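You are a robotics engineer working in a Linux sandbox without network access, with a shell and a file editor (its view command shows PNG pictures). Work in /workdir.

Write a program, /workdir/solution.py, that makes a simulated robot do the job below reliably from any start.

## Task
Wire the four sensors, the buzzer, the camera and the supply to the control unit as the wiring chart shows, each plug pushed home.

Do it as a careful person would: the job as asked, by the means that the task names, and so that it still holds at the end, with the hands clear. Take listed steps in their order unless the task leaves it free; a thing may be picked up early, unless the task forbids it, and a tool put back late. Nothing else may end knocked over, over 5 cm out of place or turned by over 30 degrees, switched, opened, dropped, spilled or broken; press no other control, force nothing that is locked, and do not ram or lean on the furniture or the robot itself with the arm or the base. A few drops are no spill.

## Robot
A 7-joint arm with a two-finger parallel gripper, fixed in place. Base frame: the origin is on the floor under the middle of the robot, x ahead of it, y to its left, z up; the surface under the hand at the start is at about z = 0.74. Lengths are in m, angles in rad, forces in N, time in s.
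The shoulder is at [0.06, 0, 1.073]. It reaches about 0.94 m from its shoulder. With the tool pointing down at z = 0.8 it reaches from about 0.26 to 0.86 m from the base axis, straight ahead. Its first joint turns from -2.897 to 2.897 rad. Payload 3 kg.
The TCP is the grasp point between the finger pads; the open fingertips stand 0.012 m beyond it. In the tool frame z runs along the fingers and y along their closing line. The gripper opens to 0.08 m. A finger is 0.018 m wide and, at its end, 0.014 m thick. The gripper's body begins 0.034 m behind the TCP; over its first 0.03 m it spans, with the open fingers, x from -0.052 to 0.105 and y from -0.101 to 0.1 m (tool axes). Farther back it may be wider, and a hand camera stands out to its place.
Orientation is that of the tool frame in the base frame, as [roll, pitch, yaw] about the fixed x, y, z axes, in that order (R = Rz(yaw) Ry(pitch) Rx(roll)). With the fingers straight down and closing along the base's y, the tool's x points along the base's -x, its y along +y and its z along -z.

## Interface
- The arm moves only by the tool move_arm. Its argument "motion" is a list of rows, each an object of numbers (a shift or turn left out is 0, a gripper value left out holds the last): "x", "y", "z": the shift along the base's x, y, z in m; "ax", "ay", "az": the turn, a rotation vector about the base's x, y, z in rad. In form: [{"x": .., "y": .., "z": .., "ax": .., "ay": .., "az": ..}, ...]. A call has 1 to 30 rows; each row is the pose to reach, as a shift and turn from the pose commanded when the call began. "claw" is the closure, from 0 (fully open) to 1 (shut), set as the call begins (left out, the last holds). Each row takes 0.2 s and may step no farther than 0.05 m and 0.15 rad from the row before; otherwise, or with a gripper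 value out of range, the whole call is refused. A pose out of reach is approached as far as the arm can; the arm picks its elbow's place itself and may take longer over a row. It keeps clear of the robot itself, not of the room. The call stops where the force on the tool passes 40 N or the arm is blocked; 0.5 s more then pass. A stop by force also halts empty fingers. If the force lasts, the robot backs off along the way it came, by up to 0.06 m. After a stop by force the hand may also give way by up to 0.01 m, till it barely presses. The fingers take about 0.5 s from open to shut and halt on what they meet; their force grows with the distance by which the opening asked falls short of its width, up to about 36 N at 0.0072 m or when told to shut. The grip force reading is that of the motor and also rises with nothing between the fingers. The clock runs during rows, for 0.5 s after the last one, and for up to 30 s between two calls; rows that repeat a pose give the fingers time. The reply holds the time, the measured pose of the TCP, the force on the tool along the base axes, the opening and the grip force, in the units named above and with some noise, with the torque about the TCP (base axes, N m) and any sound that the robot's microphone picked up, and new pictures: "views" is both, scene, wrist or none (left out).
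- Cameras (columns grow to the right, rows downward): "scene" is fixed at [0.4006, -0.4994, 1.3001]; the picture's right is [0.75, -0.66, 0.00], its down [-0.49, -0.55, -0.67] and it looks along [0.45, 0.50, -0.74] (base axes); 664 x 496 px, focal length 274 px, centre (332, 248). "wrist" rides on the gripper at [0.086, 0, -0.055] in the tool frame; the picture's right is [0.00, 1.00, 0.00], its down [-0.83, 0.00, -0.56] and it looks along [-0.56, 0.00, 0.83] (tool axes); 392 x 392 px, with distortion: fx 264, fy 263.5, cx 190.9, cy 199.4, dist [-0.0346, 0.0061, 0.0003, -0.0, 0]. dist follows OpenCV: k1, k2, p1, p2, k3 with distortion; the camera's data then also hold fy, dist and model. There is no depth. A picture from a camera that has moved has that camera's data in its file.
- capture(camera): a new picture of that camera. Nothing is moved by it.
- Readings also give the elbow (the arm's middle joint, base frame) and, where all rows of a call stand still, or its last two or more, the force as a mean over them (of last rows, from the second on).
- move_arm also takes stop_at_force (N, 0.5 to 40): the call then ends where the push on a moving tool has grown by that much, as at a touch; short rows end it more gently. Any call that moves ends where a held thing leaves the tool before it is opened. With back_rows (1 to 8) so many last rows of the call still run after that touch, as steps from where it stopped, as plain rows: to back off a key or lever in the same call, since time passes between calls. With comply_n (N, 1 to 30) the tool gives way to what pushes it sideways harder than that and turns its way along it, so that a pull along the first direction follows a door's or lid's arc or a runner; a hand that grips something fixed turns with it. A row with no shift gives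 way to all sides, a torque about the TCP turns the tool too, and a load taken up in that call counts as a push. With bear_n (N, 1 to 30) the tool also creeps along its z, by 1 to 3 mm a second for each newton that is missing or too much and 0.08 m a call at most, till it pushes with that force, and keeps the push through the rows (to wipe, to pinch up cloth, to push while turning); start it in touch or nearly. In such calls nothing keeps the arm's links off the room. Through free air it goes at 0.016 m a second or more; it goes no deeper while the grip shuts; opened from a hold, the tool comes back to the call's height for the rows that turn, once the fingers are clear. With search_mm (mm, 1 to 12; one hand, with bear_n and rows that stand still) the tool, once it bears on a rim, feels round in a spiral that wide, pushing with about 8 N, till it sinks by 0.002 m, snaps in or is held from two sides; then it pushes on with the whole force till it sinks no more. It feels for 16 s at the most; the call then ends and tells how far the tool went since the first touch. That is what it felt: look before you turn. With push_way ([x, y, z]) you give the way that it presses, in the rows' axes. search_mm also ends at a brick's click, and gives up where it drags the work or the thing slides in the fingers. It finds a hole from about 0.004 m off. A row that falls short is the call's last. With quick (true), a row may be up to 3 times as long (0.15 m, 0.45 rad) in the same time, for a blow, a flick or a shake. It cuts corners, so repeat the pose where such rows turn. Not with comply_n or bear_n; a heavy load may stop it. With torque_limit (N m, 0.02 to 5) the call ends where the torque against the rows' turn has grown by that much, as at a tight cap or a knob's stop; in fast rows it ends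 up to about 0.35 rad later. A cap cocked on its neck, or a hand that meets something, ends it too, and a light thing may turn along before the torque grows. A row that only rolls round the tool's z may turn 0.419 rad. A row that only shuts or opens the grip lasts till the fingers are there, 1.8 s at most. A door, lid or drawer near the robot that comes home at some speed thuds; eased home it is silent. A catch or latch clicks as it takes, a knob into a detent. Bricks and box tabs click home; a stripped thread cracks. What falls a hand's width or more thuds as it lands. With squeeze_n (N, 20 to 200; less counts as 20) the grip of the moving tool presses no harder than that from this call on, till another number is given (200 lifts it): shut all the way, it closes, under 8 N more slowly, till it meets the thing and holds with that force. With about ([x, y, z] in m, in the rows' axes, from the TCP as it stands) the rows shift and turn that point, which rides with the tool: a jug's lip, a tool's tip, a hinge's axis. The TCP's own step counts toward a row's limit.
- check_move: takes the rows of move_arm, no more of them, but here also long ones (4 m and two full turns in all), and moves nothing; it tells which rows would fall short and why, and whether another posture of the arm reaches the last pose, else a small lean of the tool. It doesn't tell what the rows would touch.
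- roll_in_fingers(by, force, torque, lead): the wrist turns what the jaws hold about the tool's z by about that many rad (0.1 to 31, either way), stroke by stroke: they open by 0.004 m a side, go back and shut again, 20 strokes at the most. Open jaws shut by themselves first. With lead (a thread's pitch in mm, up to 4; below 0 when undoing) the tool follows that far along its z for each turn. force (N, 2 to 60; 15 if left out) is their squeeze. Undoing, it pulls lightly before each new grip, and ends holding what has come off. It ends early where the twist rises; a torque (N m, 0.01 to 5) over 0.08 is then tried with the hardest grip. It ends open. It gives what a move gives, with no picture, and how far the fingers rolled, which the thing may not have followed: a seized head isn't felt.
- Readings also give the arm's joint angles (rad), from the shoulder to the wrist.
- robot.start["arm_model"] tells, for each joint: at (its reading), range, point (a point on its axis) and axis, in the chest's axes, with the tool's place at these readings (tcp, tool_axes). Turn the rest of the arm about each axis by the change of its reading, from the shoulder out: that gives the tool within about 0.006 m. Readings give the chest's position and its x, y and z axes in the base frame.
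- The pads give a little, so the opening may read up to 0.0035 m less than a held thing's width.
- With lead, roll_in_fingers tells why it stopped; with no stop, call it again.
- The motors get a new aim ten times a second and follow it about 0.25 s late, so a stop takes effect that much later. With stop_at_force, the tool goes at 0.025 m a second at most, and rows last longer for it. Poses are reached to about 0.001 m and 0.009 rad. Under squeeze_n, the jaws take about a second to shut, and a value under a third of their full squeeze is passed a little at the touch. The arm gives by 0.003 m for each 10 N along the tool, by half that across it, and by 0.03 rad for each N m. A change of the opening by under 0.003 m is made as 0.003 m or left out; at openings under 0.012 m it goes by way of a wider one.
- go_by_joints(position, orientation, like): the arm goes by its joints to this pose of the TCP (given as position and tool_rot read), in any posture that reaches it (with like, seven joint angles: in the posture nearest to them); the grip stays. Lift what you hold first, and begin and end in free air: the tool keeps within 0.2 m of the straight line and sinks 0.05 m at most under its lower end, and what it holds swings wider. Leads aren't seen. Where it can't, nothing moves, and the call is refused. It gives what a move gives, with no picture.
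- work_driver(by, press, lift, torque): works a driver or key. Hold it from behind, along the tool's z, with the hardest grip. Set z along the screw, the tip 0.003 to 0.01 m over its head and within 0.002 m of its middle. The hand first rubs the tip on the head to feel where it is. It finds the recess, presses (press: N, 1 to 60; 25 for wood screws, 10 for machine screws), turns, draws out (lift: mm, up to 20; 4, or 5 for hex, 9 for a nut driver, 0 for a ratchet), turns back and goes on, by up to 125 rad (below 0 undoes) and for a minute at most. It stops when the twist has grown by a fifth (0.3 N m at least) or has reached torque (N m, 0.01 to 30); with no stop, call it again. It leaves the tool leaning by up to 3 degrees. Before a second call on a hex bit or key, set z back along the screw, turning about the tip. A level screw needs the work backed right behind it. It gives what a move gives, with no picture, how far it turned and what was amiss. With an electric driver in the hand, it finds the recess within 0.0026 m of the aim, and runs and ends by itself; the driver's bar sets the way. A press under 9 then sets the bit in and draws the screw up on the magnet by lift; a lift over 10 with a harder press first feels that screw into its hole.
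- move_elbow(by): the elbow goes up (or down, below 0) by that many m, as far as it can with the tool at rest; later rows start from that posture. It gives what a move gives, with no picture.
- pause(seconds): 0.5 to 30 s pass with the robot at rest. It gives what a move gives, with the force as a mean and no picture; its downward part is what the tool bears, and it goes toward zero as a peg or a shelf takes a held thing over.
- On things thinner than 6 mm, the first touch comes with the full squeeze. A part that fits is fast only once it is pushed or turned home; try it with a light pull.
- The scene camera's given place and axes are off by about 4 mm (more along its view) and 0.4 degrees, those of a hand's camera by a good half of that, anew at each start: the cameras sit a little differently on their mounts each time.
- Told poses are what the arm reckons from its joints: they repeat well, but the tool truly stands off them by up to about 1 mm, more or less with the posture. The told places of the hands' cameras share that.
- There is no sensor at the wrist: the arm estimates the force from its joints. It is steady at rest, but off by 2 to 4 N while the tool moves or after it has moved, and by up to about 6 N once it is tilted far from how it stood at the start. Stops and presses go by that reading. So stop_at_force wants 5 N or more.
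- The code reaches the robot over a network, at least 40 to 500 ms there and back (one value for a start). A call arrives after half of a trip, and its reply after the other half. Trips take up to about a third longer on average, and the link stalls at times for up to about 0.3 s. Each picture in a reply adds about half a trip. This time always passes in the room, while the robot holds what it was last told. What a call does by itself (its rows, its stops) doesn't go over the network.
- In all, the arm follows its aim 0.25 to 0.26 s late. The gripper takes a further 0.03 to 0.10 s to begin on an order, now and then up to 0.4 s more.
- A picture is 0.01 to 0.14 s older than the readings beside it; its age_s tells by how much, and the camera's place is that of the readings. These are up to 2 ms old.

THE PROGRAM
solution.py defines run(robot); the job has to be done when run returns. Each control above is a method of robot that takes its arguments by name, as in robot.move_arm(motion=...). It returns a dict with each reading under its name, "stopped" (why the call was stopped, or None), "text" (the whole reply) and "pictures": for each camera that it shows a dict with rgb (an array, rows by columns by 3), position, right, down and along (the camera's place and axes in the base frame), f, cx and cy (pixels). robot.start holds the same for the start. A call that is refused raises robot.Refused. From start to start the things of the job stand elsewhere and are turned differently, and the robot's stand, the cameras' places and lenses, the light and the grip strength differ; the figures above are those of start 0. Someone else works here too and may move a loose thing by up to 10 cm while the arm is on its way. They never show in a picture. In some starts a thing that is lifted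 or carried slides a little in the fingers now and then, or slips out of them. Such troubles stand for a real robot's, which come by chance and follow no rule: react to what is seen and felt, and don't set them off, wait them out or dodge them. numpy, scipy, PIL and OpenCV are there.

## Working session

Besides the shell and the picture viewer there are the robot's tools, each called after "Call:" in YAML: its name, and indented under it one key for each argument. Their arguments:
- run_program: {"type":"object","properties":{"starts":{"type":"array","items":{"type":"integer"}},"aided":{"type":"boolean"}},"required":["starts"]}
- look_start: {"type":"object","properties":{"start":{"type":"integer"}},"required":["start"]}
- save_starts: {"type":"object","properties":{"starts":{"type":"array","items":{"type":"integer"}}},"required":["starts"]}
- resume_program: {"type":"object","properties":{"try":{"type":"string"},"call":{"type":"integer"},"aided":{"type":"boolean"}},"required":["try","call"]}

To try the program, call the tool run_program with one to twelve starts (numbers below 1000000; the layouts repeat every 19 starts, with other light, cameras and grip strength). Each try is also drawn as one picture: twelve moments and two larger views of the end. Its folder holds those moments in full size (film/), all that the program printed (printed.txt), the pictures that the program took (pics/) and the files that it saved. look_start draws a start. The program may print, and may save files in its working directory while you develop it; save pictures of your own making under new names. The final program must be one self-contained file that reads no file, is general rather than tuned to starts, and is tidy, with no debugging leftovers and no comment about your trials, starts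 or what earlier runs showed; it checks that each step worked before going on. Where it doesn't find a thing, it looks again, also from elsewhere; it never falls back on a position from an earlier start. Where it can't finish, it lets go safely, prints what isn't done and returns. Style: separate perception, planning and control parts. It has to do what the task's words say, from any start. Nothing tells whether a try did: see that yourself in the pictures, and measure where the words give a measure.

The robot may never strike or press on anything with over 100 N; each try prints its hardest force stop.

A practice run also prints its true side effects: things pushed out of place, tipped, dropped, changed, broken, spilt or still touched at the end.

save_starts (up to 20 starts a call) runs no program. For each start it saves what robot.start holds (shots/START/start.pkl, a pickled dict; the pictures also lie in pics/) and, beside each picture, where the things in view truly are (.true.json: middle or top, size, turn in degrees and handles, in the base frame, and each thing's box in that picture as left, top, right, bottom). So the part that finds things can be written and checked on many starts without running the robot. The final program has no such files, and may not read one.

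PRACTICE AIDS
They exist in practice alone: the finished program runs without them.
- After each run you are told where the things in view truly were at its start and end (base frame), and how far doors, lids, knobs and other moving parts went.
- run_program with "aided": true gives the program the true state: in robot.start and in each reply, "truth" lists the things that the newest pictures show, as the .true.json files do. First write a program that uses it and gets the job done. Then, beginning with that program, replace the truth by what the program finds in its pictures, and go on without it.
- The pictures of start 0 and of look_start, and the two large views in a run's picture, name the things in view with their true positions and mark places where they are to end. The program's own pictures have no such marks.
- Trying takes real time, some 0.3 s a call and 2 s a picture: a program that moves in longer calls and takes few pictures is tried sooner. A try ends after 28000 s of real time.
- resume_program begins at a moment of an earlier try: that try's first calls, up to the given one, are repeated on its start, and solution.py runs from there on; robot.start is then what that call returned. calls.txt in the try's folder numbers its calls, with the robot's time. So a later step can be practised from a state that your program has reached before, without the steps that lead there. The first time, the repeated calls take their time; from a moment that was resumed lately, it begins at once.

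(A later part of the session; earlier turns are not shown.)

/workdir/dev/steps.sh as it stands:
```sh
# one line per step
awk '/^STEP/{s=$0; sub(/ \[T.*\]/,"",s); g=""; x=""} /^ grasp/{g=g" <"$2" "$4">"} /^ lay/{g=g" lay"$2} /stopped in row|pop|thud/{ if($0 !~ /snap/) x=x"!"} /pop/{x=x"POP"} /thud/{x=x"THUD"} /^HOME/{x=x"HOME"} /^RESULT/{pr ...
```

Call:
run_program:
  starts: [12,31,50,49,30,35,54,42,47,18]
  aided: true

```text
start 12: the program ran to its end; ended at 138 s after 63 calls; force stops 0; side effects: none; picture: runs/016_start12/film.png
truly, at the start (base frame, m): black lead middle [0.144, 0.553, 0.744]; black plug middle [0.138, 0.673, 0.748], turned -10.0 degrees; black plug middle [0.187, 0.663, 0.748], turned -12.0 degrees; black lead middle [0.187, 0.483, 0.744]; black plug middle [0.221, 0.598, 0.748], turned -30.0 degrees; black plug middle [0.263, 0.573, 0.748], turned -31.0 degrees; black lead middle [0.387, 0.384, 0.744]; black plug middle [0.422, 0.5, 0.748], turned -29.0 degrees; black plug middle [0.463, 0.472, 0.748], turned -30.0 degrees; black lead middle [0.419, 0.224, 0.745]; black plug middle [0.506, 0.3, 0.748], turned -65.0 degrees; black plug middle [0.535, 0.26, 0.748], turned -62.0 degrees; blue lead middle [0.549, 0.116, 0.743]; blue plug middle [0.596, 0.225, 0.748], turned -36.0 degrees; blue plug middle [0.637, 0.195, 0.748], turned -36.0 degrees; yellow lead middle [0.297, 0.448, 0.743]
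truly, at the end (base frame, m): black lead middle [0.144, 0.553, 0.744]; black plug middle [0.138, 0.673, 0.748], turned -10.0 degrees; black plug middle [0.187, 0.663, 0.748], turned -12.0 degrees; black lead middle [0.187, 0.483, 0.744]; black plug middle [0.221, 0.598, 0.748], turned -30.0 degrees; black plug middle [0.263, 0.573, 0.748], turned -31.0 degrees; black plug middle [0.424, 0.46, 0.749], turned -24.0 degrees; blue lead middle [0.549, 0.116, 0.743]; blue plug middle [0.637, 0.195, 0.748], turned -36.0 degrees; yellow lead middle [0.297, 0.448, 0.743]; yellow plug middle [0.333, 0.562, 0.748], turned -29.0 degrees; yellow plug middle [0.376, 0.537, 0.748], turned -29.0 degrees; red lead middle [0.558, 0.275, 0.748]; red plug middle [0.619, 0.102, 0.748], turned -127.0 degrees
Not done: experiment.

start 31: the program ran to its end; ended at 159 s after 64 calls; force stops 0; side effects: none; picture: runs/016_start31/film.png
truly, at the start (base frame, m): black lead middle [0.144, 0.553, 0.744]; black lead middle [0.187, 0.483, 0.744]; black lead middle [0.387, 0.384, 0.744]; black plug middle [0.422, 0.5, 0.748], turned -29.0 degrees; black plug middle [0.463, 0.472, 0.748], turned -30.0 degrees; black lead middle [0.419, 0.224, 0.745]; black plug middle [0.506, 0.3, 0.748], turned -65.0 degrees; black plug middle [0.535, 0.26, 0.748], turned -62.0 degrees; blue lead middle [0.549, 0.116, 0.743]; blue plug middle [0.596, 0.225, 0.748], turned -36.0 degrees; blue plug middle [0.637, 0.195, 0.748], turned -36.0 degrees; yellow lead middle [0.297, 0.448, 0.743]; red lead middle [0.436, 0.329, 0.745]; red plug middle [0.492, 0.438, 0.748], turned -39.0 degrees; red plug middle [0.525, 0.401, 0.748], turned -38.0 degrees
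truly, at the end (base frame, m): black lead middle [0.144, 0.553, 0.744]; black lead middle [0.187, 0.483, 0.744]; black lead middle [0.429, 0.371, 0.744]; black plug middle [0.427, 0.498, 0.748], turned -3.0 degrees; black plug middle [0.471, 0.471, 0.748], turned -2.0 degrees; black lead middle [0.25, 0.556, 0.761]; blue lead middle [0.549, 0.116, 0.743]; blue plug middle [0.596, 0.225, 0.748], turned -36.0 degrees; blue plug middle [0.637, 0.195, 0.748], turned -36.0 degrees; yellow lead middle [0.297, 0.448, 0.743]; red lead middle [0.451, 0.325, 0.762]; red plug middle [0.486, 0.435, 0.748], turned 58.0 degrees; red plug middle [0.512, 0.421, 0.748], turned 55.0 degrees
Not done: experiment.

start 50: the program ran to its end; ended at 243 s after 96 calls; force stops 0; side effects: none; picture: runs/016_start50/film.png
truly, at the start (base frame, m): black lead middle [0.144, 0.553, 0.744]; black plug middle [0.138, 0.673, 0.748], turned -10.0 degrees; black plug middle [0.187, 0.663, 0.748], turned -12.0 degrees; black lead middle [0.187, 0.483, 0.744]; black plug middle [0.221, 0.598, 0.748], turned -30.0 degrees; black plug middle [0.263, 0.573, 0.748], turned -31.0 degrees; black lead middle [0.387, 0.384, 0.744]; black plug middle [0.422, 0.5, 0.748], turned -29.0 degrees; black plug middle [0.463, 0.472, 0.748], turned -30.0 degrees; black lead middle [0.419, 0.224, 0.745]; black plug middle [0.506, 0.3, 0.748], turned -65.0 degrees; black plug middle [0.535, 0.26, 0.748], turned -62.0 degrees; blue lead middle [0.549, 0.116, 0.743]; blue plug middle [0.596, 0.225, 0.748], turned -36.0 degrees; blue plug middle [0.637, 0.195, 0.748], turned -36.0 degrees; yellow lead middle [0.297, 0.448, 0.743]
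truly, at the end (base frame, m): black lead middle [0.144, 0.553, 0.744]; black plug middle [0.138, 0.673, 0.748], turned -10.0 degrees; black plug middle [0.187, 0.663, 0.748], turned -12.0 degrees; black lead middle [0.187, 0.483, 0.744]; black plug middle [0.221, 0.598, 0.748], turned -30.0 degrees; black plug middle [0.263, 0.573, 0.748], turned -31.0 degrees; black lead middle [0.23, 0.559, 0.751]; black plug middle [0.258, 0.725, 0.774], turned -45.0 degrees; black plug middle [0.366, 0.44, 0.748], turned -119.0 degrees; black lead middle [0.197, 0.548, 0.749]; black plug middle [0.078, 0.671, 0.748], turned 31.0 degrees; black plug middle [0.359, 0.593, 0.751], turned -64.0 degrees; blue lead middle [0.549, 0.116, 0.743]; blue plug middle [0.596, 0.225, 0.748], turned -36.0 degrees; blue plug middle [0.637, 0.195, 0.748], turned -36.0 degrees; yellow lead middle [0.297, 0.448, 0.743]
Not done: experiment.

start 49: the program ran to its end; ended at 136 s after 63 calls; force stops 0; side effects: none; picture: runs/016_start49/film.png
truly, at the start (base frame, m): black lead middle [0.113, 0.529, 0.745]; black plug middle [0.152, 0.639, 0.748], turned -35.0 degrees; black plug middle [0.2, 0.613, 0.749], turned -35.0 degrees; black lead middle [0.161, 0.559, 0.744]; black plug middle [0.186, 0.653, 0.748], turned -44.0 degrees; black plug middle [0.256, 0.659, 0.748], turned -38.0 degrees; black lead middle [0.273, 0.446, 0.743]; black plug middle [0.366, 0.52, 0.748], turned -64.0 degrees; black plug middle [0.388, 0.475, 0.748], turned -64.0 degrees; black lead middle [0.43, 0.298, 0.744]; black plug middle [0.499, 0.391, 0.748], turned -51.0 degrees; black plug middle [0.535, 0.358, 0.748], turned -53.0 degrees; blue lead middle [0.491, 0.159,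 0.743]; blue plug middle [0.519, 0.275, 0.748], turned -26.0 degrees; blue plug middle [0.564, 0.253, 0.748], turned -26.0 degrees; yellow lead middle [0.2, 0.536, 0.744]
truly, at the end (base frame, m): black lead middle [0.098, 0.533, 0.743]; black plug middle [0.152, 0.639, 0.748], turned -38.0 degrees; black plug middle [0.189, 0.608, 0.748], turned -41.0 degrees; black lead middle [0.172, 0.549, 0.76]; black plug middle [0.18, 0.661, 0.748], turned -36.0 degrees; black plug middle [0.241, 0.65, 0.748], turned 11.0 degrees; black lead middle [0.273, 0.446, 0.743]; black plug middle [0.366, 0.52, 0.748], turned -64.0 degrees; black plug middle [0.388, 0.475, 0.748], turned -64.0 degrees; black lead middle [0.43, 0.298, 0.744]; black plug middle [0.499, 0.391, 0.748], turned -51.0 degrees; black plug middle [0.535, 0.358, 0.748], turned -53.0 degrees; blue lead middle [0.491, 0.159, 0.743]; blue plug middle [0.519, 0.275, 0.748], turned -26.0 degrees; blue plug middle [0.564, 0.253, 0.748], turned -26.0 degrees; yellow lead middle [0.44, 0.399, 0.753]
Not done: experiment.

start 30: the program ran to its end; ended at 131 s after 63 calls; force stops 0; side effects: none; picture: runs/016_start30/film.png
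truly, at the start (base frame, m): black lead middle [0.113, 0.529, 0.745]; black plug middle [0.152, 0.639, 0.748], turned -35.0 degrees; black plug middle [0.2, 0.613, 0.749], turned -35.0 degrees; black lead middle [0.161, 0.559, 0.744]; black plug middle [0.186, 0.653, 0.748], turned -44.0 degrees; black plug middle [0.256, 0.659, 0.748], turned -38.0 degrees; black lead middle [0.273, 0.446, 0.743]; black plug middle [0.366, 0.52, 0.748], turned -64.0 degrees; black plug middle [0.388, 0.475, 0.748], turned -64.0 degrees; black lead middle [0.43, 0.298, 0.744]; black plug middle [0.499, 0.391, 0.748], turned -51.0 degrees; black plug middle [0.535, 0.358, 0.748], turned -53.0 degrees; blue lead middle [0.491, 0.159, 0.743]; blue plug middle [0.519, 0.275, 0.748], turned -26.0 degrees; blue plug middle [0.564, 0.253, 0.748], turned -26.0 degrees; yellow lead middle [0.2, 0.536, 0.744]
truly, at the end (base frame, m): black lead middle [0.094, 0.536, 0.743]; black plug middle [0.152, 0.639, 0.748], turned -40.0 degrees; black plug middle [0.191, 0.608, 0.748], turned -40.0 degrees; black lead middle [0.192, 0.557, 0.76]; black plug middle [0.177, 0.671, 0.748], turned -56.0 degrees; black plug middle [0.241, 0.665, 0.748], turned 67.0 degrees; black lead middle [0.273, 0.446, 0.743]; black plug middle [0.366, 0.52, 0.748], turned -64.0 degrees; black plug middle [0.388, 0.475, 0.748], turned -64.0 degrees; yellow lead middle [0.437, 0.396, 0.753]; yellow plug middle [0.275, 0.511, 0.748], turned 27.0 degrees
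Not done: experiment.

start 35: the program ran to its end; ended at 145 s after 64 calls; force stops 0; side effects: none; picture: runs/016_start35/film.png
truly, at the start (base frame, m): black lead middle [0.246, 0.451, 0.744]; black plug middle [0.291, 0.564, 0.748], turned -33.0 degrees; black plug middle [0.328, 0.533, 0.748], turned -31.0 degrees; black lead middle [0.295, 0.402, 0.744]; black plug middle [0.366, 0.481, 0.748], turned -59.0 degrees; black plug middle [0.396, 0.477, 0.748], turned -46.0 degrees; black lead middle [0.511, 0.323, 0.743]; black plug middle [0.561, 0.431, 0.748], turned -37.0 degrees; black plug middle [0.601, 0.401, 0.748], turned -37.0 degrees; black lead middle [0.597, 0.14, 0.744]; black plug middle [0.644, 0.257, 0.748], turned -30.0 degrees; black plug middle [0.668, 0.223, 0.748], turned -26.0 degrees; blue lead middle [0.664, 0.109, 0.744]; blue plug middle [0.75, 0.192, 0.748], turned -56.0 degrees; blue plug middle [0.775, 0.15, 0.748], turned -58.0 degrees; yellow lead middle [0.414, 0.387, 0.743]
truly, at the end (base frame, m): black lead middle [0.246, 0.451, 0.744]; black plug middle [0.291, 0.564, 0.748], turned -33.0 degrees; black plug middle [0.328, 0.533, 0.748], turned -31.0 degrees; black lead middle [0.295, 0.402, 0.744]; black plug middle [0.366, 0.481, 0.748], turned -59.0 degrees; black plug middle [0.396, 0.477, 0.748], turned -46.0 degrees; black lead middle [0.511, 0.323, 0.743]; black plug middle [0.561, 0.431, 0.748], turned -37.0 degrees; black plug middle [0.601, 0.401, 0.748], turned -37.0 degrees; black lead middle [0.584, 0.141, 0.743]; black plug middle [0.643, 0.257, 0.748], turned -33.0 degrees; black plug middle [0.7, 0.174, 0.748], turned -55.0 degrees; blue lead middle [0.574, 0.281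, 0.757]; blue plug middle [0.62, 0.141, 0.748], turned 41.0 degrees; blue plug middle [0.631, 0.422, 0.775], turned -45.0 degrees; yellow lead middle [0.414, 0.387, 0.743]
Not done: experiment.

start 54: the program ran to its end; ended at 137 s after 64 calls; force stops 0; side effects: none; picture: runs/016_start54/film.png
truly, at the start (base frame, m): black lead middle [0.246, 0.451, 0.744]; black plug middle [0.291, 0.564, 0.748], turned -33.0 degrees; black plug middle [0.328, 0.533, 0.748], turned -31.0 degrees; black lead middle [0.295, 0.402, 0.744]; black plug middle [0.366, 0.481, 0.748], turned -59.0 degrees; black plug middle [0.396, 0.477, 0.748], turned -46.0 degrees; black lead middle [0.511, 0.323, 0.743]; black plug middle [0.561, 0.431, 0.748], turned -37.0 degrees; black plug middle [0.601, 0.401, 0.748], turned -37.0 degrees; black lead middle [0.597, 0.14, 0.744]; black plug middle [0.644, 0.257, 0.748], turned -30.0 degrees; black plug middle [0.668, 0.223, 0.748], turned -26.0 degrees; blue lead middle [0.664, 0.109, 0.744]; blue plug middle [0.75, 0.192, 0.748], turned -56.0 degrees; blue plug middle [0.775, 0.15, 0.748], turned -58.0 degrees; yellow lead middle [0.414, 0.387, 0.743]
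truly, at the end (base frame, m): black lead middle [0.246, 0.451, 0.744]; black plug middle [0.291, 0.564, 0.748], turned -33.0 degrees; black plug middle [0.328, 0.533, 0.748], turned -31.0 degrees; black lead middle [0.295, 0.402, 0.744]; black plug middle [0.366, 0.481, 0.748], turned -59.0 degrees; black plug middle [0.396, 0.477, 0.748], turned -46.0 degrees; black lead middle [0.511, 0.323, 0.743]; black plug middle [0.561, 0.431, 0.748], turned -37.0 degrees; black plug middle [0.601, 0.401, 0.748], turned -37.0 degrees; black lead middle [0.629, 0.14, 0.744]; black plug middle [0.621, 0.257, 0.751], turned -169.0 degrees; black plug middle [0.643, 0.249, 0.748], turned 164.0 degrees; blue lead middle [0.567, 0.249, 0.753]; blue plug middle [0.631, 0.422, 0.774], turned -45.0 degrees; blue plug middle [0.663, 0.104, 0.752], turned 168.0 degrees; yellow lead middle [0.414, 0.387, 0.743]
Not done: experiment.

start 42: the program ran to its end; ended at 148 s after 64 calls; force stops 0; side effects: none; picture: runs/016_start42/film.png
truly, at the start (base frame, m): black lead middle [0.184, 0.568, 0.743]; black plug middle [0.268, 0.653, 0.748], turned -57.0 degrees; black plug middle [0.295, 0.611, 0.748], turned -57.0 degrees; black lead middle [0.22, 0.391, 0.743]; black plug middle [0.287, 0.49, 0.748], turned -46.0 degrees; black plug middle [0.321, 0.454, 0.748], turned -46.0 degrees; black lead middle [0.437, 0.324, 0.743]; black plug middle [0.485, 0.433, 0.748], turned -36.0 degrees; black plug middle [0.526, 0.404, 0.748], turned -36.0 degrees; black lead middle [0.543, 0.147, 0.744]; black plug middle [0.577, 0.26, 0.748], turned -29.0 degrees; black plug middle [0.623, 0.237, 0.748], turned -31.0 degrees; blue lead middle [0.568, 0.158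, 0.746]; blue plug middle [0.677, 0.206, 0.748], turned -79.0 degrees; blue plug middle [0.687, 0.156, 0.748], turned -78.0 degrees; yellow lead middle [0.349, 0.423, 0.743]
truly, at the end (base frame, m): black lead middle [0.184, 0.568, 0.743]; black plug middle [0.268, 0.653, 0.748], turned -57.0 degrees; black plug middle [0.295, 0.611, 0.748], turned -57.0 degrees; black lead middle [0.22, 0.391, 0.743]; black plug middle [0.287, 0.49, 0.748], turned -46.0 degrees; black plug middle [0.321, 0.454, 0.748], turned -46.0 degrees; black lead middle [0.437, 0.324, 0.743]; black plug middle [0.485, 0.433, 0.748], turned -36.0 degrees; black plug middle [0.526, 0.404, 0.748], turned -36.0 degrees; black lead middle [0.541, 0.127, 0.743]; black plug middle [0.563, 0.247, 0.751], turned -23.0 degrees; black plug middle [0.595, 0.225, 0.748], turned -10.0 degrees; blue lead middle [0.558, 0.266, 0.76]; blue plug middle [0.644, 0.123, 0.748], turned 52.0 degrees; blue plug middle [0.56, 0.422, 0.774], turned -45.0 degrees; yellow lead middle [0.349, 0.423, 0.743]
Not done: experiment.

start 47: the program ran to its end; ended at 146 s after 65 calls; force stops 0; side effects: none; picture: runs/016_start47/film.png
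truly, at the start (base frame, m): black lead middle [0.231, 0.388, 0.743]; black plug middle [0.292, 0.49, 0.748], turned -43.0 degrees; black plug middle [0.329, 0.457, 0.748], turned -43.0 degrees; black lead middle [0.305, 0.464, 0.745]; black plug middle [0.342, 0.576, 0.748], turned -33.0 degrees; black plug middle [0.384, 0.548, 0.748], turned -33.0 degrees; black lead middle [0.458, 0.313, 0.744]; black plug middle [0.532, 0.405, 0.748], turned -48.0 degrees; black plug middle [0.565, 0.368, 0.748], turned -49.0 degrees; black lead middle [0.586, 0.1, 0.744]; black plug middle [0.617, 0.219, 0.748], turned -21.0 degrees; black plug middle [0.653, 0.189, 0.748], turned -22.0 degrees; blue lead middle [0.68, 0.089, 0.743]; blue plug middle [0.772, 0.163, 0.748], turned -62.0 degrees; blue plug middle [0.795, 0.119, 0.748], turned -63.0 degrees; yellow lead middle [0.397, 0.367, 0.744]
truly, at the end (base frame, m): black lead middle [0.231, 0.388, 0.743]; black plug middle [0.292, 0.49, 0.748], turned -43.0 degrees; black plug middle [0.329, 0.457, 0.748], turned -43.0 degrees; black lead middle [0.305, 0.464, 0.745]; black plug middle [0.342, 0.576, 0.748], turned -33.0 degrees; black plug middle [0.384, 0.548, 0.748], turned -33.0 degrees; black lead middle [0.435, 0.364, 0.743]; black plug middle [0.536, 0.408, 0.748], turned -80.0 degrees; black plug middle [0.56, 0.373, 0.748], turned -79.0 degrees; black lead middle [0.586, 0.1, 0.744]; black plug middle [0.617, 0.219, 0.748], turned -21.0 degrees; black plug middle [0.653, 0.189, 0.748], turned -22.0 degrees; blue lead middle [0.68, 0.089, 0.743]; blue plug middle [0.772, 0.163, 0.748], turned -62.0 degrees; blue plug middle [0.795, 0.119, 0.748], turned -63.0 degrees; yellow lead middle [0.582, 0.234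, 0.752]
Not done: experiment.

start 18: the program ran to its end; ended at 290 s after 108 calls; force stops 0; side effects: none; picture: runs/016_start18/film.png
truly, at the start (base frame, m): black lead middle [0.446, 0.318, 0.743]; black plug middle [0.562, 0.346, 0.748], turned -88.0 degrees; black plug middle [0.563, 0.296, 0.748], turned -88.0 degrees; black lead middle [0.422, 0.139, 0.743]; black plug middle [0.522, 0.204, 0.748], turned -69.0 degrees; black plug middle [0.54, 0.158, 0.748], turned -69.0 degrees; black lead middle [0.484, 0.033, 0.743]; black plug middle [0.603, 0.025, 0.748], turned -106.0 degrees; black plug middle [0.59, -0.023, 0.748], turned -106.0 degrees; black lead middle [0.437, -0.192, 0.744]; black plug middle [0.557, -0.178, 0.748], turned -95.0 degrees; black plug middle [0.548, -0.227, 0.748], turned -96.0 degrees; blue lead middle [0.437, -0.275, 0.744]; blue plug middle [0.55, -0.31, 0.748], turned -118.0 degrees; blue plug middle [0.527, -0.355, 0.748], turned -119.0 degrees; yellow lead middle [0.501, 0.118, 0.749]
truly, at the end (base frame, m): black lead middle [0.446, 0.318, 0.743]; black plug middle [0.562, 0.346, 0.748], turned -88.0 degrees; black plug middle [0.563, 0.296, 0.748], turned -88.0 degrees; black lead middle [0.422, 0.139, 0.743]; black plug middle [0.522, 0.204, 0.748], turned -69.0 degrees; black plug middle [0.54, 0.158, 0.748], turned -69.0 degrees; black lead middle [0.484, 0.033, 0.743]; black plug middle [0.603, 0.025, 0.748], turned -106.0 degrees; black plug middle [0.59, -0.023, 0.748], turned -106.0 degrees; black lead middle [0.485, 0.096, 0.758]; black plug middle [0.644, 0.028, 0.775], turned -90.0 degrees; black plug middle [0.465, 0.257, 0.748], turned 163.0 degrees; blue lead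 middle [0.48, -0.199, 0.743]; blue plug middle [0.539, -0.296, 0.748], turned -163.0 degrees; blue plug middle [0.506, -0.318, 0.748], turned -158.0 degrees; yellow lead middle [0.526, -0.189, 0.757]
Not done: experiment.
```

```bash
cd /workdir; for s in 12 31 50 49 30 35 54 42 47 18; do echo "== $s"; grep -E "CLASPS|VARIANT|LAYING|LIFTED|TOUCH|SEATED|^ ev.*overhead" runs/016_start$s/log.txt | sed 's/ \[[-0-9., ]*\]$//' | tr '\n' ' '; echo; ls runs/016_start$s/pics | grep scene | grep png | tr '\n' ' '; echo; done; cat dev/sv.py | head -40
```

```text
== 12
 ev 0 overhead #20 4 CLASPS 4 VARIANT over-first red 43 LAYING unit 12V 1.9 (150,-414,8.0) LIFTED True TOUCH [] tip (150,-414,8.0) SEATED  ev 2 overhead #63 4 CLASPS 0 
000_scene.png 042_scene.png 044_scene.png 046_scene.png 050_scene.png 
== 31
 ev 0 overhead #20 4 CLASPS 4 VARIANT under-first black 20 LAYING unit B 1.1 (190,356,8.0) LIFTED True TOUCH [('(167,316,404.9)', 0), ('(189,376,24.9)', 85)] tip (190,356,8.0) SEATED  ev 2 overhead #64 4 CLASPS 0 
000_scene.png 044_scene.png 046_scene.png 048_scene.png 052_scene.png 
== 50
 ev 0 overhead #20 4 CLASPS 4 VARIANT over-first black 60 LAYING sensor B 1.0 (130,-10,8.0) LIFTED True TOUCH [('(105,29,406.2)', 0), ('(119,-41,27.2)', 87)] tip (130,-10,8.0) SEATED  ev 2 overhead #63 4 CLASPS 2 VARIANT over-first black 75 LAYING unit A 1.2 (190,374,8.0) LIFTED True TOUCH [('(16,290,36.2)', 1), ('(178,398,27.2)', 85), ('(165,334,407.2)', 0)] tip (190,374,8.0)  ev 4 overhead #96 4 
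000_scene.png 044_scene.png 046_scene.png 048_scene.png 052_scene.png 099_scene.png 101_scene.png 103_scene.png 107_scene.png 
== 49
 ev 0 overhead #20 4 CLASPS 2 VARIANT under-first yellow 32 LAYING camera 1.4 (110,83,8.0) LIFTED True TOUCH [] tip (110,83,8.0) SEATED  ev 2 overhead #63 4 CLASPS 0 
000_scene.png 044_scene.png 046_scene.png 048_scene.png 052_scene.png 
== 30
 ev 0 overhead #20 4 CLASPS 2 VARIANT under-first yellow 33 LAYING camera 1.5 (130,83,8.0) LIFTED True TOUCH [] tip (130,83,8.0) SEATED  ev 2 overhead #63 4 CLASPS 0 
000_scene.png 042_scene.png 044_scene.png 046_scene.png 050_scene.png 
== 35
 ev 0 overhead #20 4 CLASPS 2 VARIANT over-first blue 61 LAYING unit BUZZ 1.0 (190,-298,8.0) LIFTED True TOUCH [('(215,-235,111.5)', 86), ('(166,-259,404.5)', 0)] tip (190,-298,8.0) SEATED  ev 2 overhead #64 4 CLASPS 0 
000_scene.png 044_scene.png 046_scene.png 048_scene.png 052_scene.png 
== 54
 ev 0 overhead #20 4 CLASPS 2 VARIANT under-first blue 34 LAYING unit BUZZ 1.0 (190,-298,8.0) LIFTED True TOUCH [('(165,-257,407.7)', 0), ('(182,-321,26.7)', 86)] tip (190,-298,8.0) SEATED  ev 2 overhead #64 4 CLASPS 0 
000_scene.png 043_scene.png 045_scene.png 047_scene.png 051_scene.png 
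== 42
 ev 0 overhead #20 4 CLASPS 4 VARIANT over-first blue 51 LAYING unit BUZZ 0.8 (170,-318,8.0) LIFTED True TOUCH [('(172,-332,25.0)', 84), ('(146,-280,407.0)', 0)] tip (170,-318,8.0) SEATED  ev 2 overhead #64 4 CLASPS 0 
000_scene.png 044_scene.png 046_scene.png 048_scene.png 052_scene.png 
== 47
 ev 0 overhead #20 4 CLASPS 2 VARIANT under-first yellow 39 LAYING camera 1.8 (110,83,8.0) LIFTED True TOUCH [] tip (110,83,8.0) SEATED  ev 3 overhead #65 4 CLASPS 0 
000_scene.png 046_scene.png 048_scene.png 050_scene.png 054_scene.png 
== 18
 ev 0 overhead #20 4 CLASPS 4 VARIANT over-first black 65 LAYING unit C 1.5 (170,258,8.0) LIFTED True TOUCH [('(140,214,403.0)', 0), ('(167,272,23.0)', 85)] tip (170,258,8.0) SEATED  ev 2 overhead #64 4 CLASPS 2 VARIANT over-first yellow 66 LAYING unit CAM 1.6 (190,-356,8.0) LIFTED True TOUCH [] tip (190,-356,8.0) SEATED  ev 4 overhead #108 4 
000_scene.png 043_scene.png 045_scene.png 047_scene.png 051_scene.png 099_scene.png 101_scene.png 103_scene.png 107_scene.png 
"""sv.py scale cols run:ev,ev..  -> one stitched top view per scan (or the close views)"""
import sys; sys.path.insert(0,'/workdir/dev')
from ev import *
def top(e,pitch=0.0011,z=0.006):
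    row=rowof(e); V=[S.View(p,e['row'][3]) for p in e['pics']]
    outs=np.arange(-0.03,0.42,pitch); sides=np.arange(0.42,-0.42,-pitch)
    g=row.point(outs[:,None,None],sides[None,:,None],z)
    near=np.argmin([abs(sides-row.side(v.place)) for v in V],0)
    im=np.zeros(g.shape,np.uint8)
    for k,v in enumerate(V): im[:,near==k]=v.sample(v.rgb,g)[:,near==k][...,::-1]
    im=cv2.convertScaleAbs(im,alpha=1.25)
    px=lambda P:np.round(np.stack([(0.42-row.side(P))/pitch,(row.out(P)+0.03)/pitch],-1)).astype(np.int32)
    return im,px
if __name__=='__main__':
    sc,cols=float(sys.argv[1]),int(sys.argv[2]); ims=[]; over=os.environ.get('O')
    for a in sys.argv[3:]:
        run,ks=a.split(':'); E=events(run)
        for k in ks.split(','):
            e=E[int(k)]; im,px=top(e,0.0011/sc)
            if over:
                for P,C,d in e.get('leads',[]):
                    cv2.polylines(im,[px(C[1])],False,(0,255,0),1)
                    for p in P: p=plug(p); cv2.polylines(im,[px(p.points([[.015,.008,0],[.025,0,0],[.015,-.008,0],[-.015,-.008,0],[-.015,.008,0]]))],True,(255,255,255),1)
            cv2.putText(im,f'{run[4:]} ev{k}',(5,im.shape[0]-8),0,0.55,(0,255,0),2); ims.append(im)
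    sheet(ims,cols)
```

```bash
cd /workdir; python3 dev/sv.py 0.62 4 016_start12:0,2 016_start31:2 016_start50:2,4 016_start49:0,2 016_start30:2 016_start35:0,2 016_start54:2 016_start42:2 016_start47:0,3 016_start18:2,4
```

```text
(no output)
```

View /workdir/tmp/a.png

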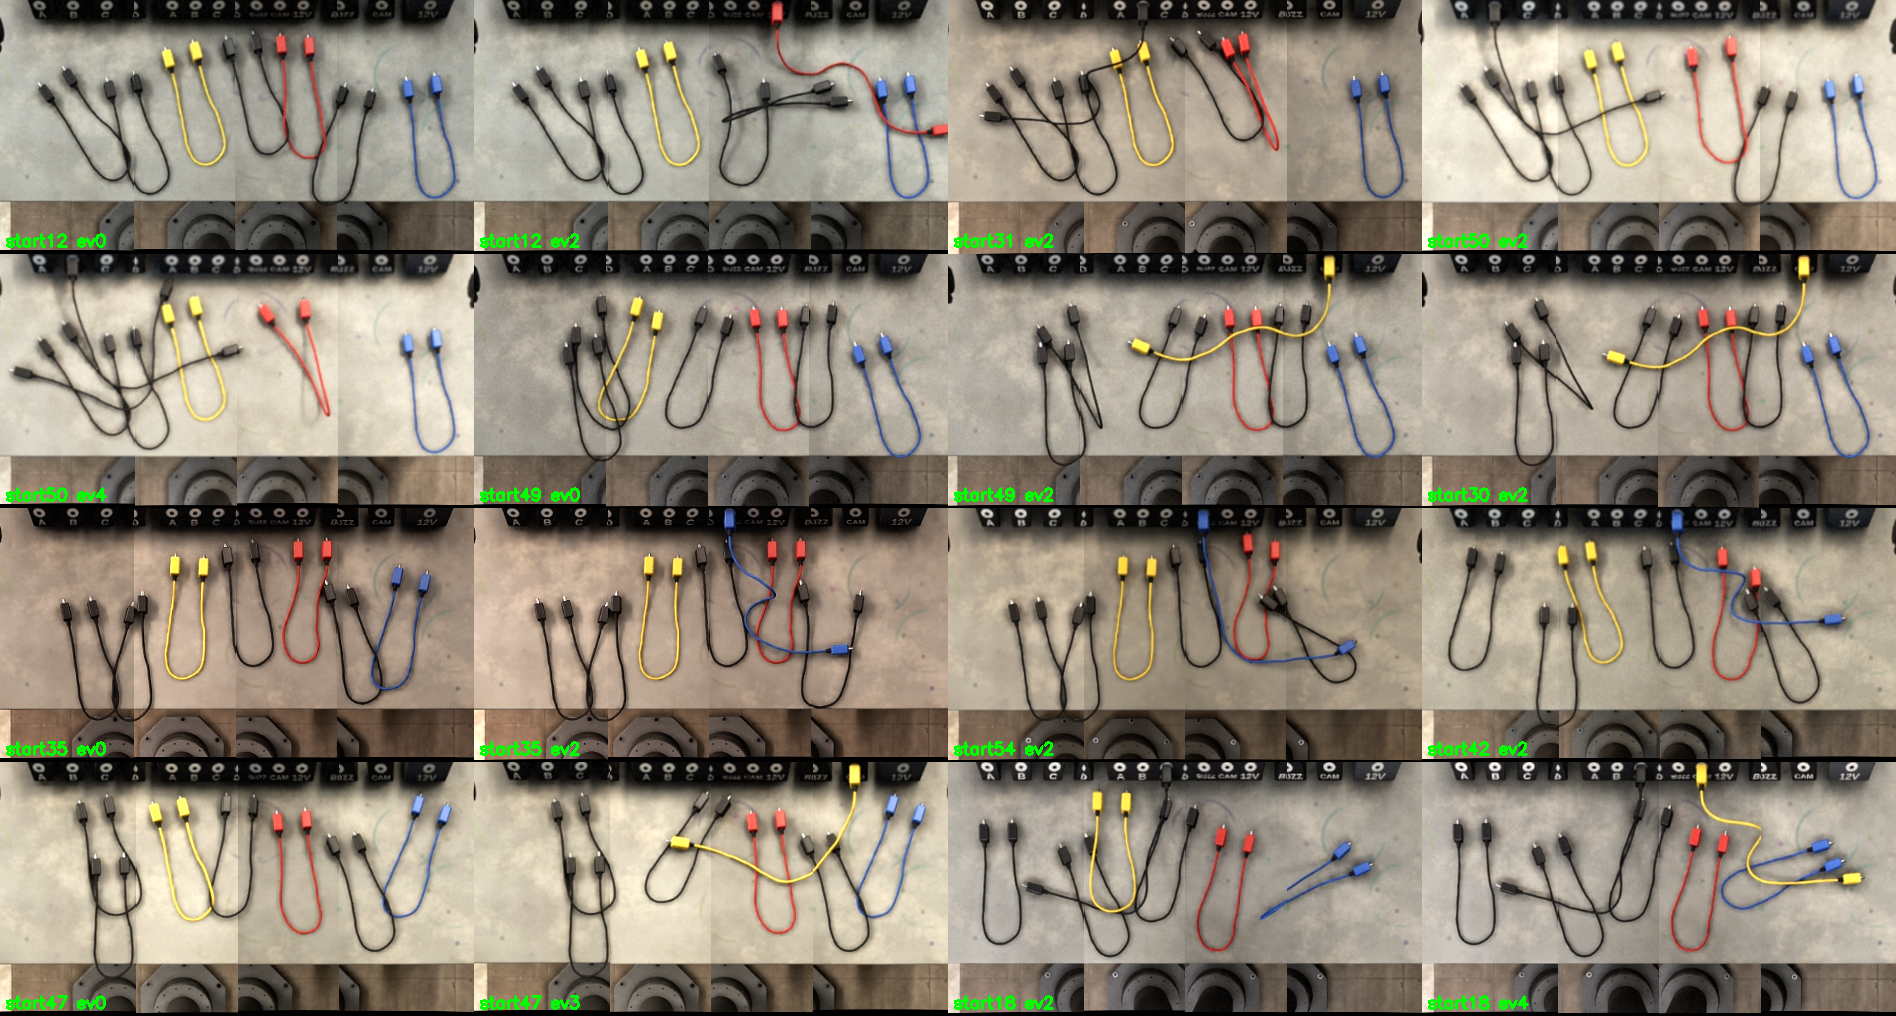

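```bash
cd /workdir; awk '/VARIANT/{n++} n==2' runs/016_start50/log.txt | cut -c1-220 | tail -32; echo; awk '/LIFTED/{n++} n==1' runs/016_start42/log.txt | cut -c1-200 | head -30; grep -c . runs/016_start42/calls.txt; sed -n 38,64p runs/016_start42/calls.txt | cut -c1-100
```

```text
VARIANT over-first black 75
STEP 2 ev 2 #63 aside black(149,-235,8.0) h-17 p0 s0.66 [T6 e-1.1,-0.3,-2.2 dh-0 tp0] doubt 0.00
 ev 3 around #67 2 [0.5, 0.3, 0.0, 2.2, 0.0, 0.8, 0.0]
LAYING unit A 1.2 (190,374,8.0)
 grasp plug cost 0.00 off -6.0 rise 9.5 open 26 lean 12 roll -0 black(148,-235,8.0) h-18 p0 s0.80 [T6 e-0.2,0.4,-2.2 dh-1 tp0]
  #70 t156 7 {'claw': 0.68} (154,-232,79.8) w25.8 F [-0.2, 0.0, 2.1]   
  #71 t159 3 {'stop_at_force': 8} (154,-234,35.9) w25.8 F [0.2, 0.6, 2.5]   
  #72 t162 9 {'stop_at_force': 7} (154,-233,17.6) w25.8 F [0.9, 0.7, 1.2]   
  #73 t163 3 {'claw': 1.0} (154,-233,17.7) w15.3 F [0.8, 1.0, 1.2]   
  #74 t165 3 {'stop_at_force': 8} (154,-232,46.8) w15.3 F [-0.6, -0.1, 1.2]   
  #75 t171 6 {'stop_at_force': 8} (162,-173,164.4) w15.3 F [1.0, -0.4, 1.4]   
  #76 t186 13 {'stop_at_force': 8} (161,-172,515.2) w15.3 F [-0.4, -0.3, 1.3]   
  #78 t189 9 {} (161,-172,494.4) w15.3 F [0.2, -1.1, 0.6]   
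  #80 t192 9 {} (161,-172,494.2) w15.3 F [-0.8, -1.1, 0.8]   
LIFTED True
  #82 t214 19 {'stop_at_force': 8} (167,340,494.6) w15.3 F [-0.7, -0.4, 1.8]   
  #83 t218 4 {'stop_at_force': 8} (167,340,414.6) w15.3 F [-1.1, 0.0, -0.2]   
TOUCH [('(16,290,36.2)', 1), ('(178,398,27.2)', 85), ('(165,334,407.2)', 0)] tip (190,374,8.0)
  #85 t224 7 {'stop_at_force': 8} (242,251,379.6) w15.3 F [0.1, -0.2, -0.3]   
  #86 t228 12 {} (40,113,43.3) w15.3 F [0.2, -0.4, 0.7]   
  #87 t229 3 {'claw': 0.73} (40,113,43.4) w22.3 F [0.5, -0.5, 0.9]   
  #88 t234 4 {'stop_at_force': 8} (40,114,129.8) w22.3 F [-0.3, -1.0, 2.6]   
 ev 4 overhead #96 4 [1.2, 0.2, -0.8, 1.9, 0.0, 1.4, -0.4]
    leads: bla(15,290 h0 s1.00) (142,12 h-71 s0.64) d0.09 | bla(181,379 h75 s0.69) (34,126 h-24 s0.52) d0.32 | bla(137,339 h37 s0.64) (109,297 h34 s0.61) d0.32 | bla(132,227 h15 s0.64) (121,179 h14 s0.64) d0.03 | blu(131
sim 242.8 real time 497 cpu 12

LIFTED True
  #39 t86 17 {'stop_at_force': 8} (147,-284,494.6) w15.4 F [-0.7, 0.9, 0.2]   
  #40 t90 4 {'stop_at_force': 8} (147,-284,415.3) w15.4 F [-0.9, -0.9, 1.9]   
TOUCH [('(172,-332,25.0)', 84), ('(146,-280,407.0)', 0)] tip (170,-318,8.0)
  #42 t98 7 {'stop_at_force': 8} (247,-159,370.1) w15.4 F [1.2, -1.2, 0.7]   
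  #43 t102 3 {'stop_at_force': 8} (245,-123,323.3) w15.4 F [1.1, -0.1, 0.4]   
  #44 t105 3 {'stop_at_force': 8} (237,-91,282.1) w15.3 F [-1.3, -1.0, 1.1]   
  #45 t108 3 {'stop_at_force': 8} (219,-63,248.1) w15.3 F [-1.1, -1.9, 0.4]   
  #46 t110 3 {'stop_at_force': 8} (194,-43,218.0) w15.3 F [-0.2, -0.9, 0.2]   
  #47 t113 3 {'stop_at_force': 8} (165,-34,191.2) w15.3 F [-1.3, -0.3, -0.3]   
  #48 t115 4 {'stop_at_force': 8} (136,-34,166.4) w15.3 F [-1.0, -0.6, 0.3]   
  #49 t118 4 {'stop_at_force': 8} (110,-36,140.1) w15.3 F [-1.4, -1.3, 1.1]   
  #50 t120 3 {'stop_at_force': 8} (88,-38,110.8) w15.3 F [-2.3, -0.7, 1.6]   
  #51 t124 4 {'stop_at_force': 8} (40,-38,85.9) w15.3 F [-1.2, -0.9, 2.2]   
  #52 t126 3 {'stop_at_force': 8} (40,-38,43.1) w15.3 F [-0.9, -0.5, 2.2]   
  #53 t127 2 {} (40,-38,44.5) w15.3 F [-1.2, -0.3, 0.8]   
  #54 t132 2 {'search_mm': 5, 'bear_n': 30} (21,-38,43.0) w15.3 F [-2.3, -2.4, 0.7] snap [0.0052, 0.0056, -0.0005] stopped in row 2: it sank and bears again, or is held from two sides; 
SEATED
  #55 t133 3 {'claw': 0.73} (21,-38,43.0) w22.3 F [-1.8, -1.7, 1.2]   
  #56 t138 4 {'stop_at_force': 8} (20,-38,130.1) w22.3 F [-1.1, -0.2, 0.3]   
 ev 2 overhead #64 4 [1.8, 0.3, -0.6, 1.8, 0.3, 1.4, 0.3]
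    leads: bla(161,204 h-1 s0.73) (163,154 h0 s0.65) d0.00 | bla(61,23 h10 s0.73) (53,-25 h10 s0.49) d0.01 | bla(130,-202 h36 s0.71) (137,-162 h23 s0.61) d0.00 | bla(69,283 h-12 s0.67) (61,336 h-9 s0.
CLASPS 0
sim 148.1 real time 321 cpu 8
64
38 80.9 s capture
39 85.9 s move_arm
40 90.1 s move_arm
41 90.4 s capture
42 98.2 s move_arm
43 101.6 s move_arm
44 104.6 s move_arm
45 107.5 s move_arm
46 110.3 s move_arm
47 112.9 s move_arm
48 115.4 s move_arm
49 117.9 s move_arm
50 120.3 s move_arm
51 123.6 s move_arm
52 126.3 s move_arm
53 127.4 s move_arm
54 131.9 s move_arm
55 133.3 s move_arm
56 137.8 s move_arm
57 138.1 s check_move
58 140.9 s move_arm
59 141.3 s check_move
60 143.3 s move_arm
61 143.8 s check_move
62 145.7 s move_arm
63 146.2 s check_move
64 148.1 s move_arm
```

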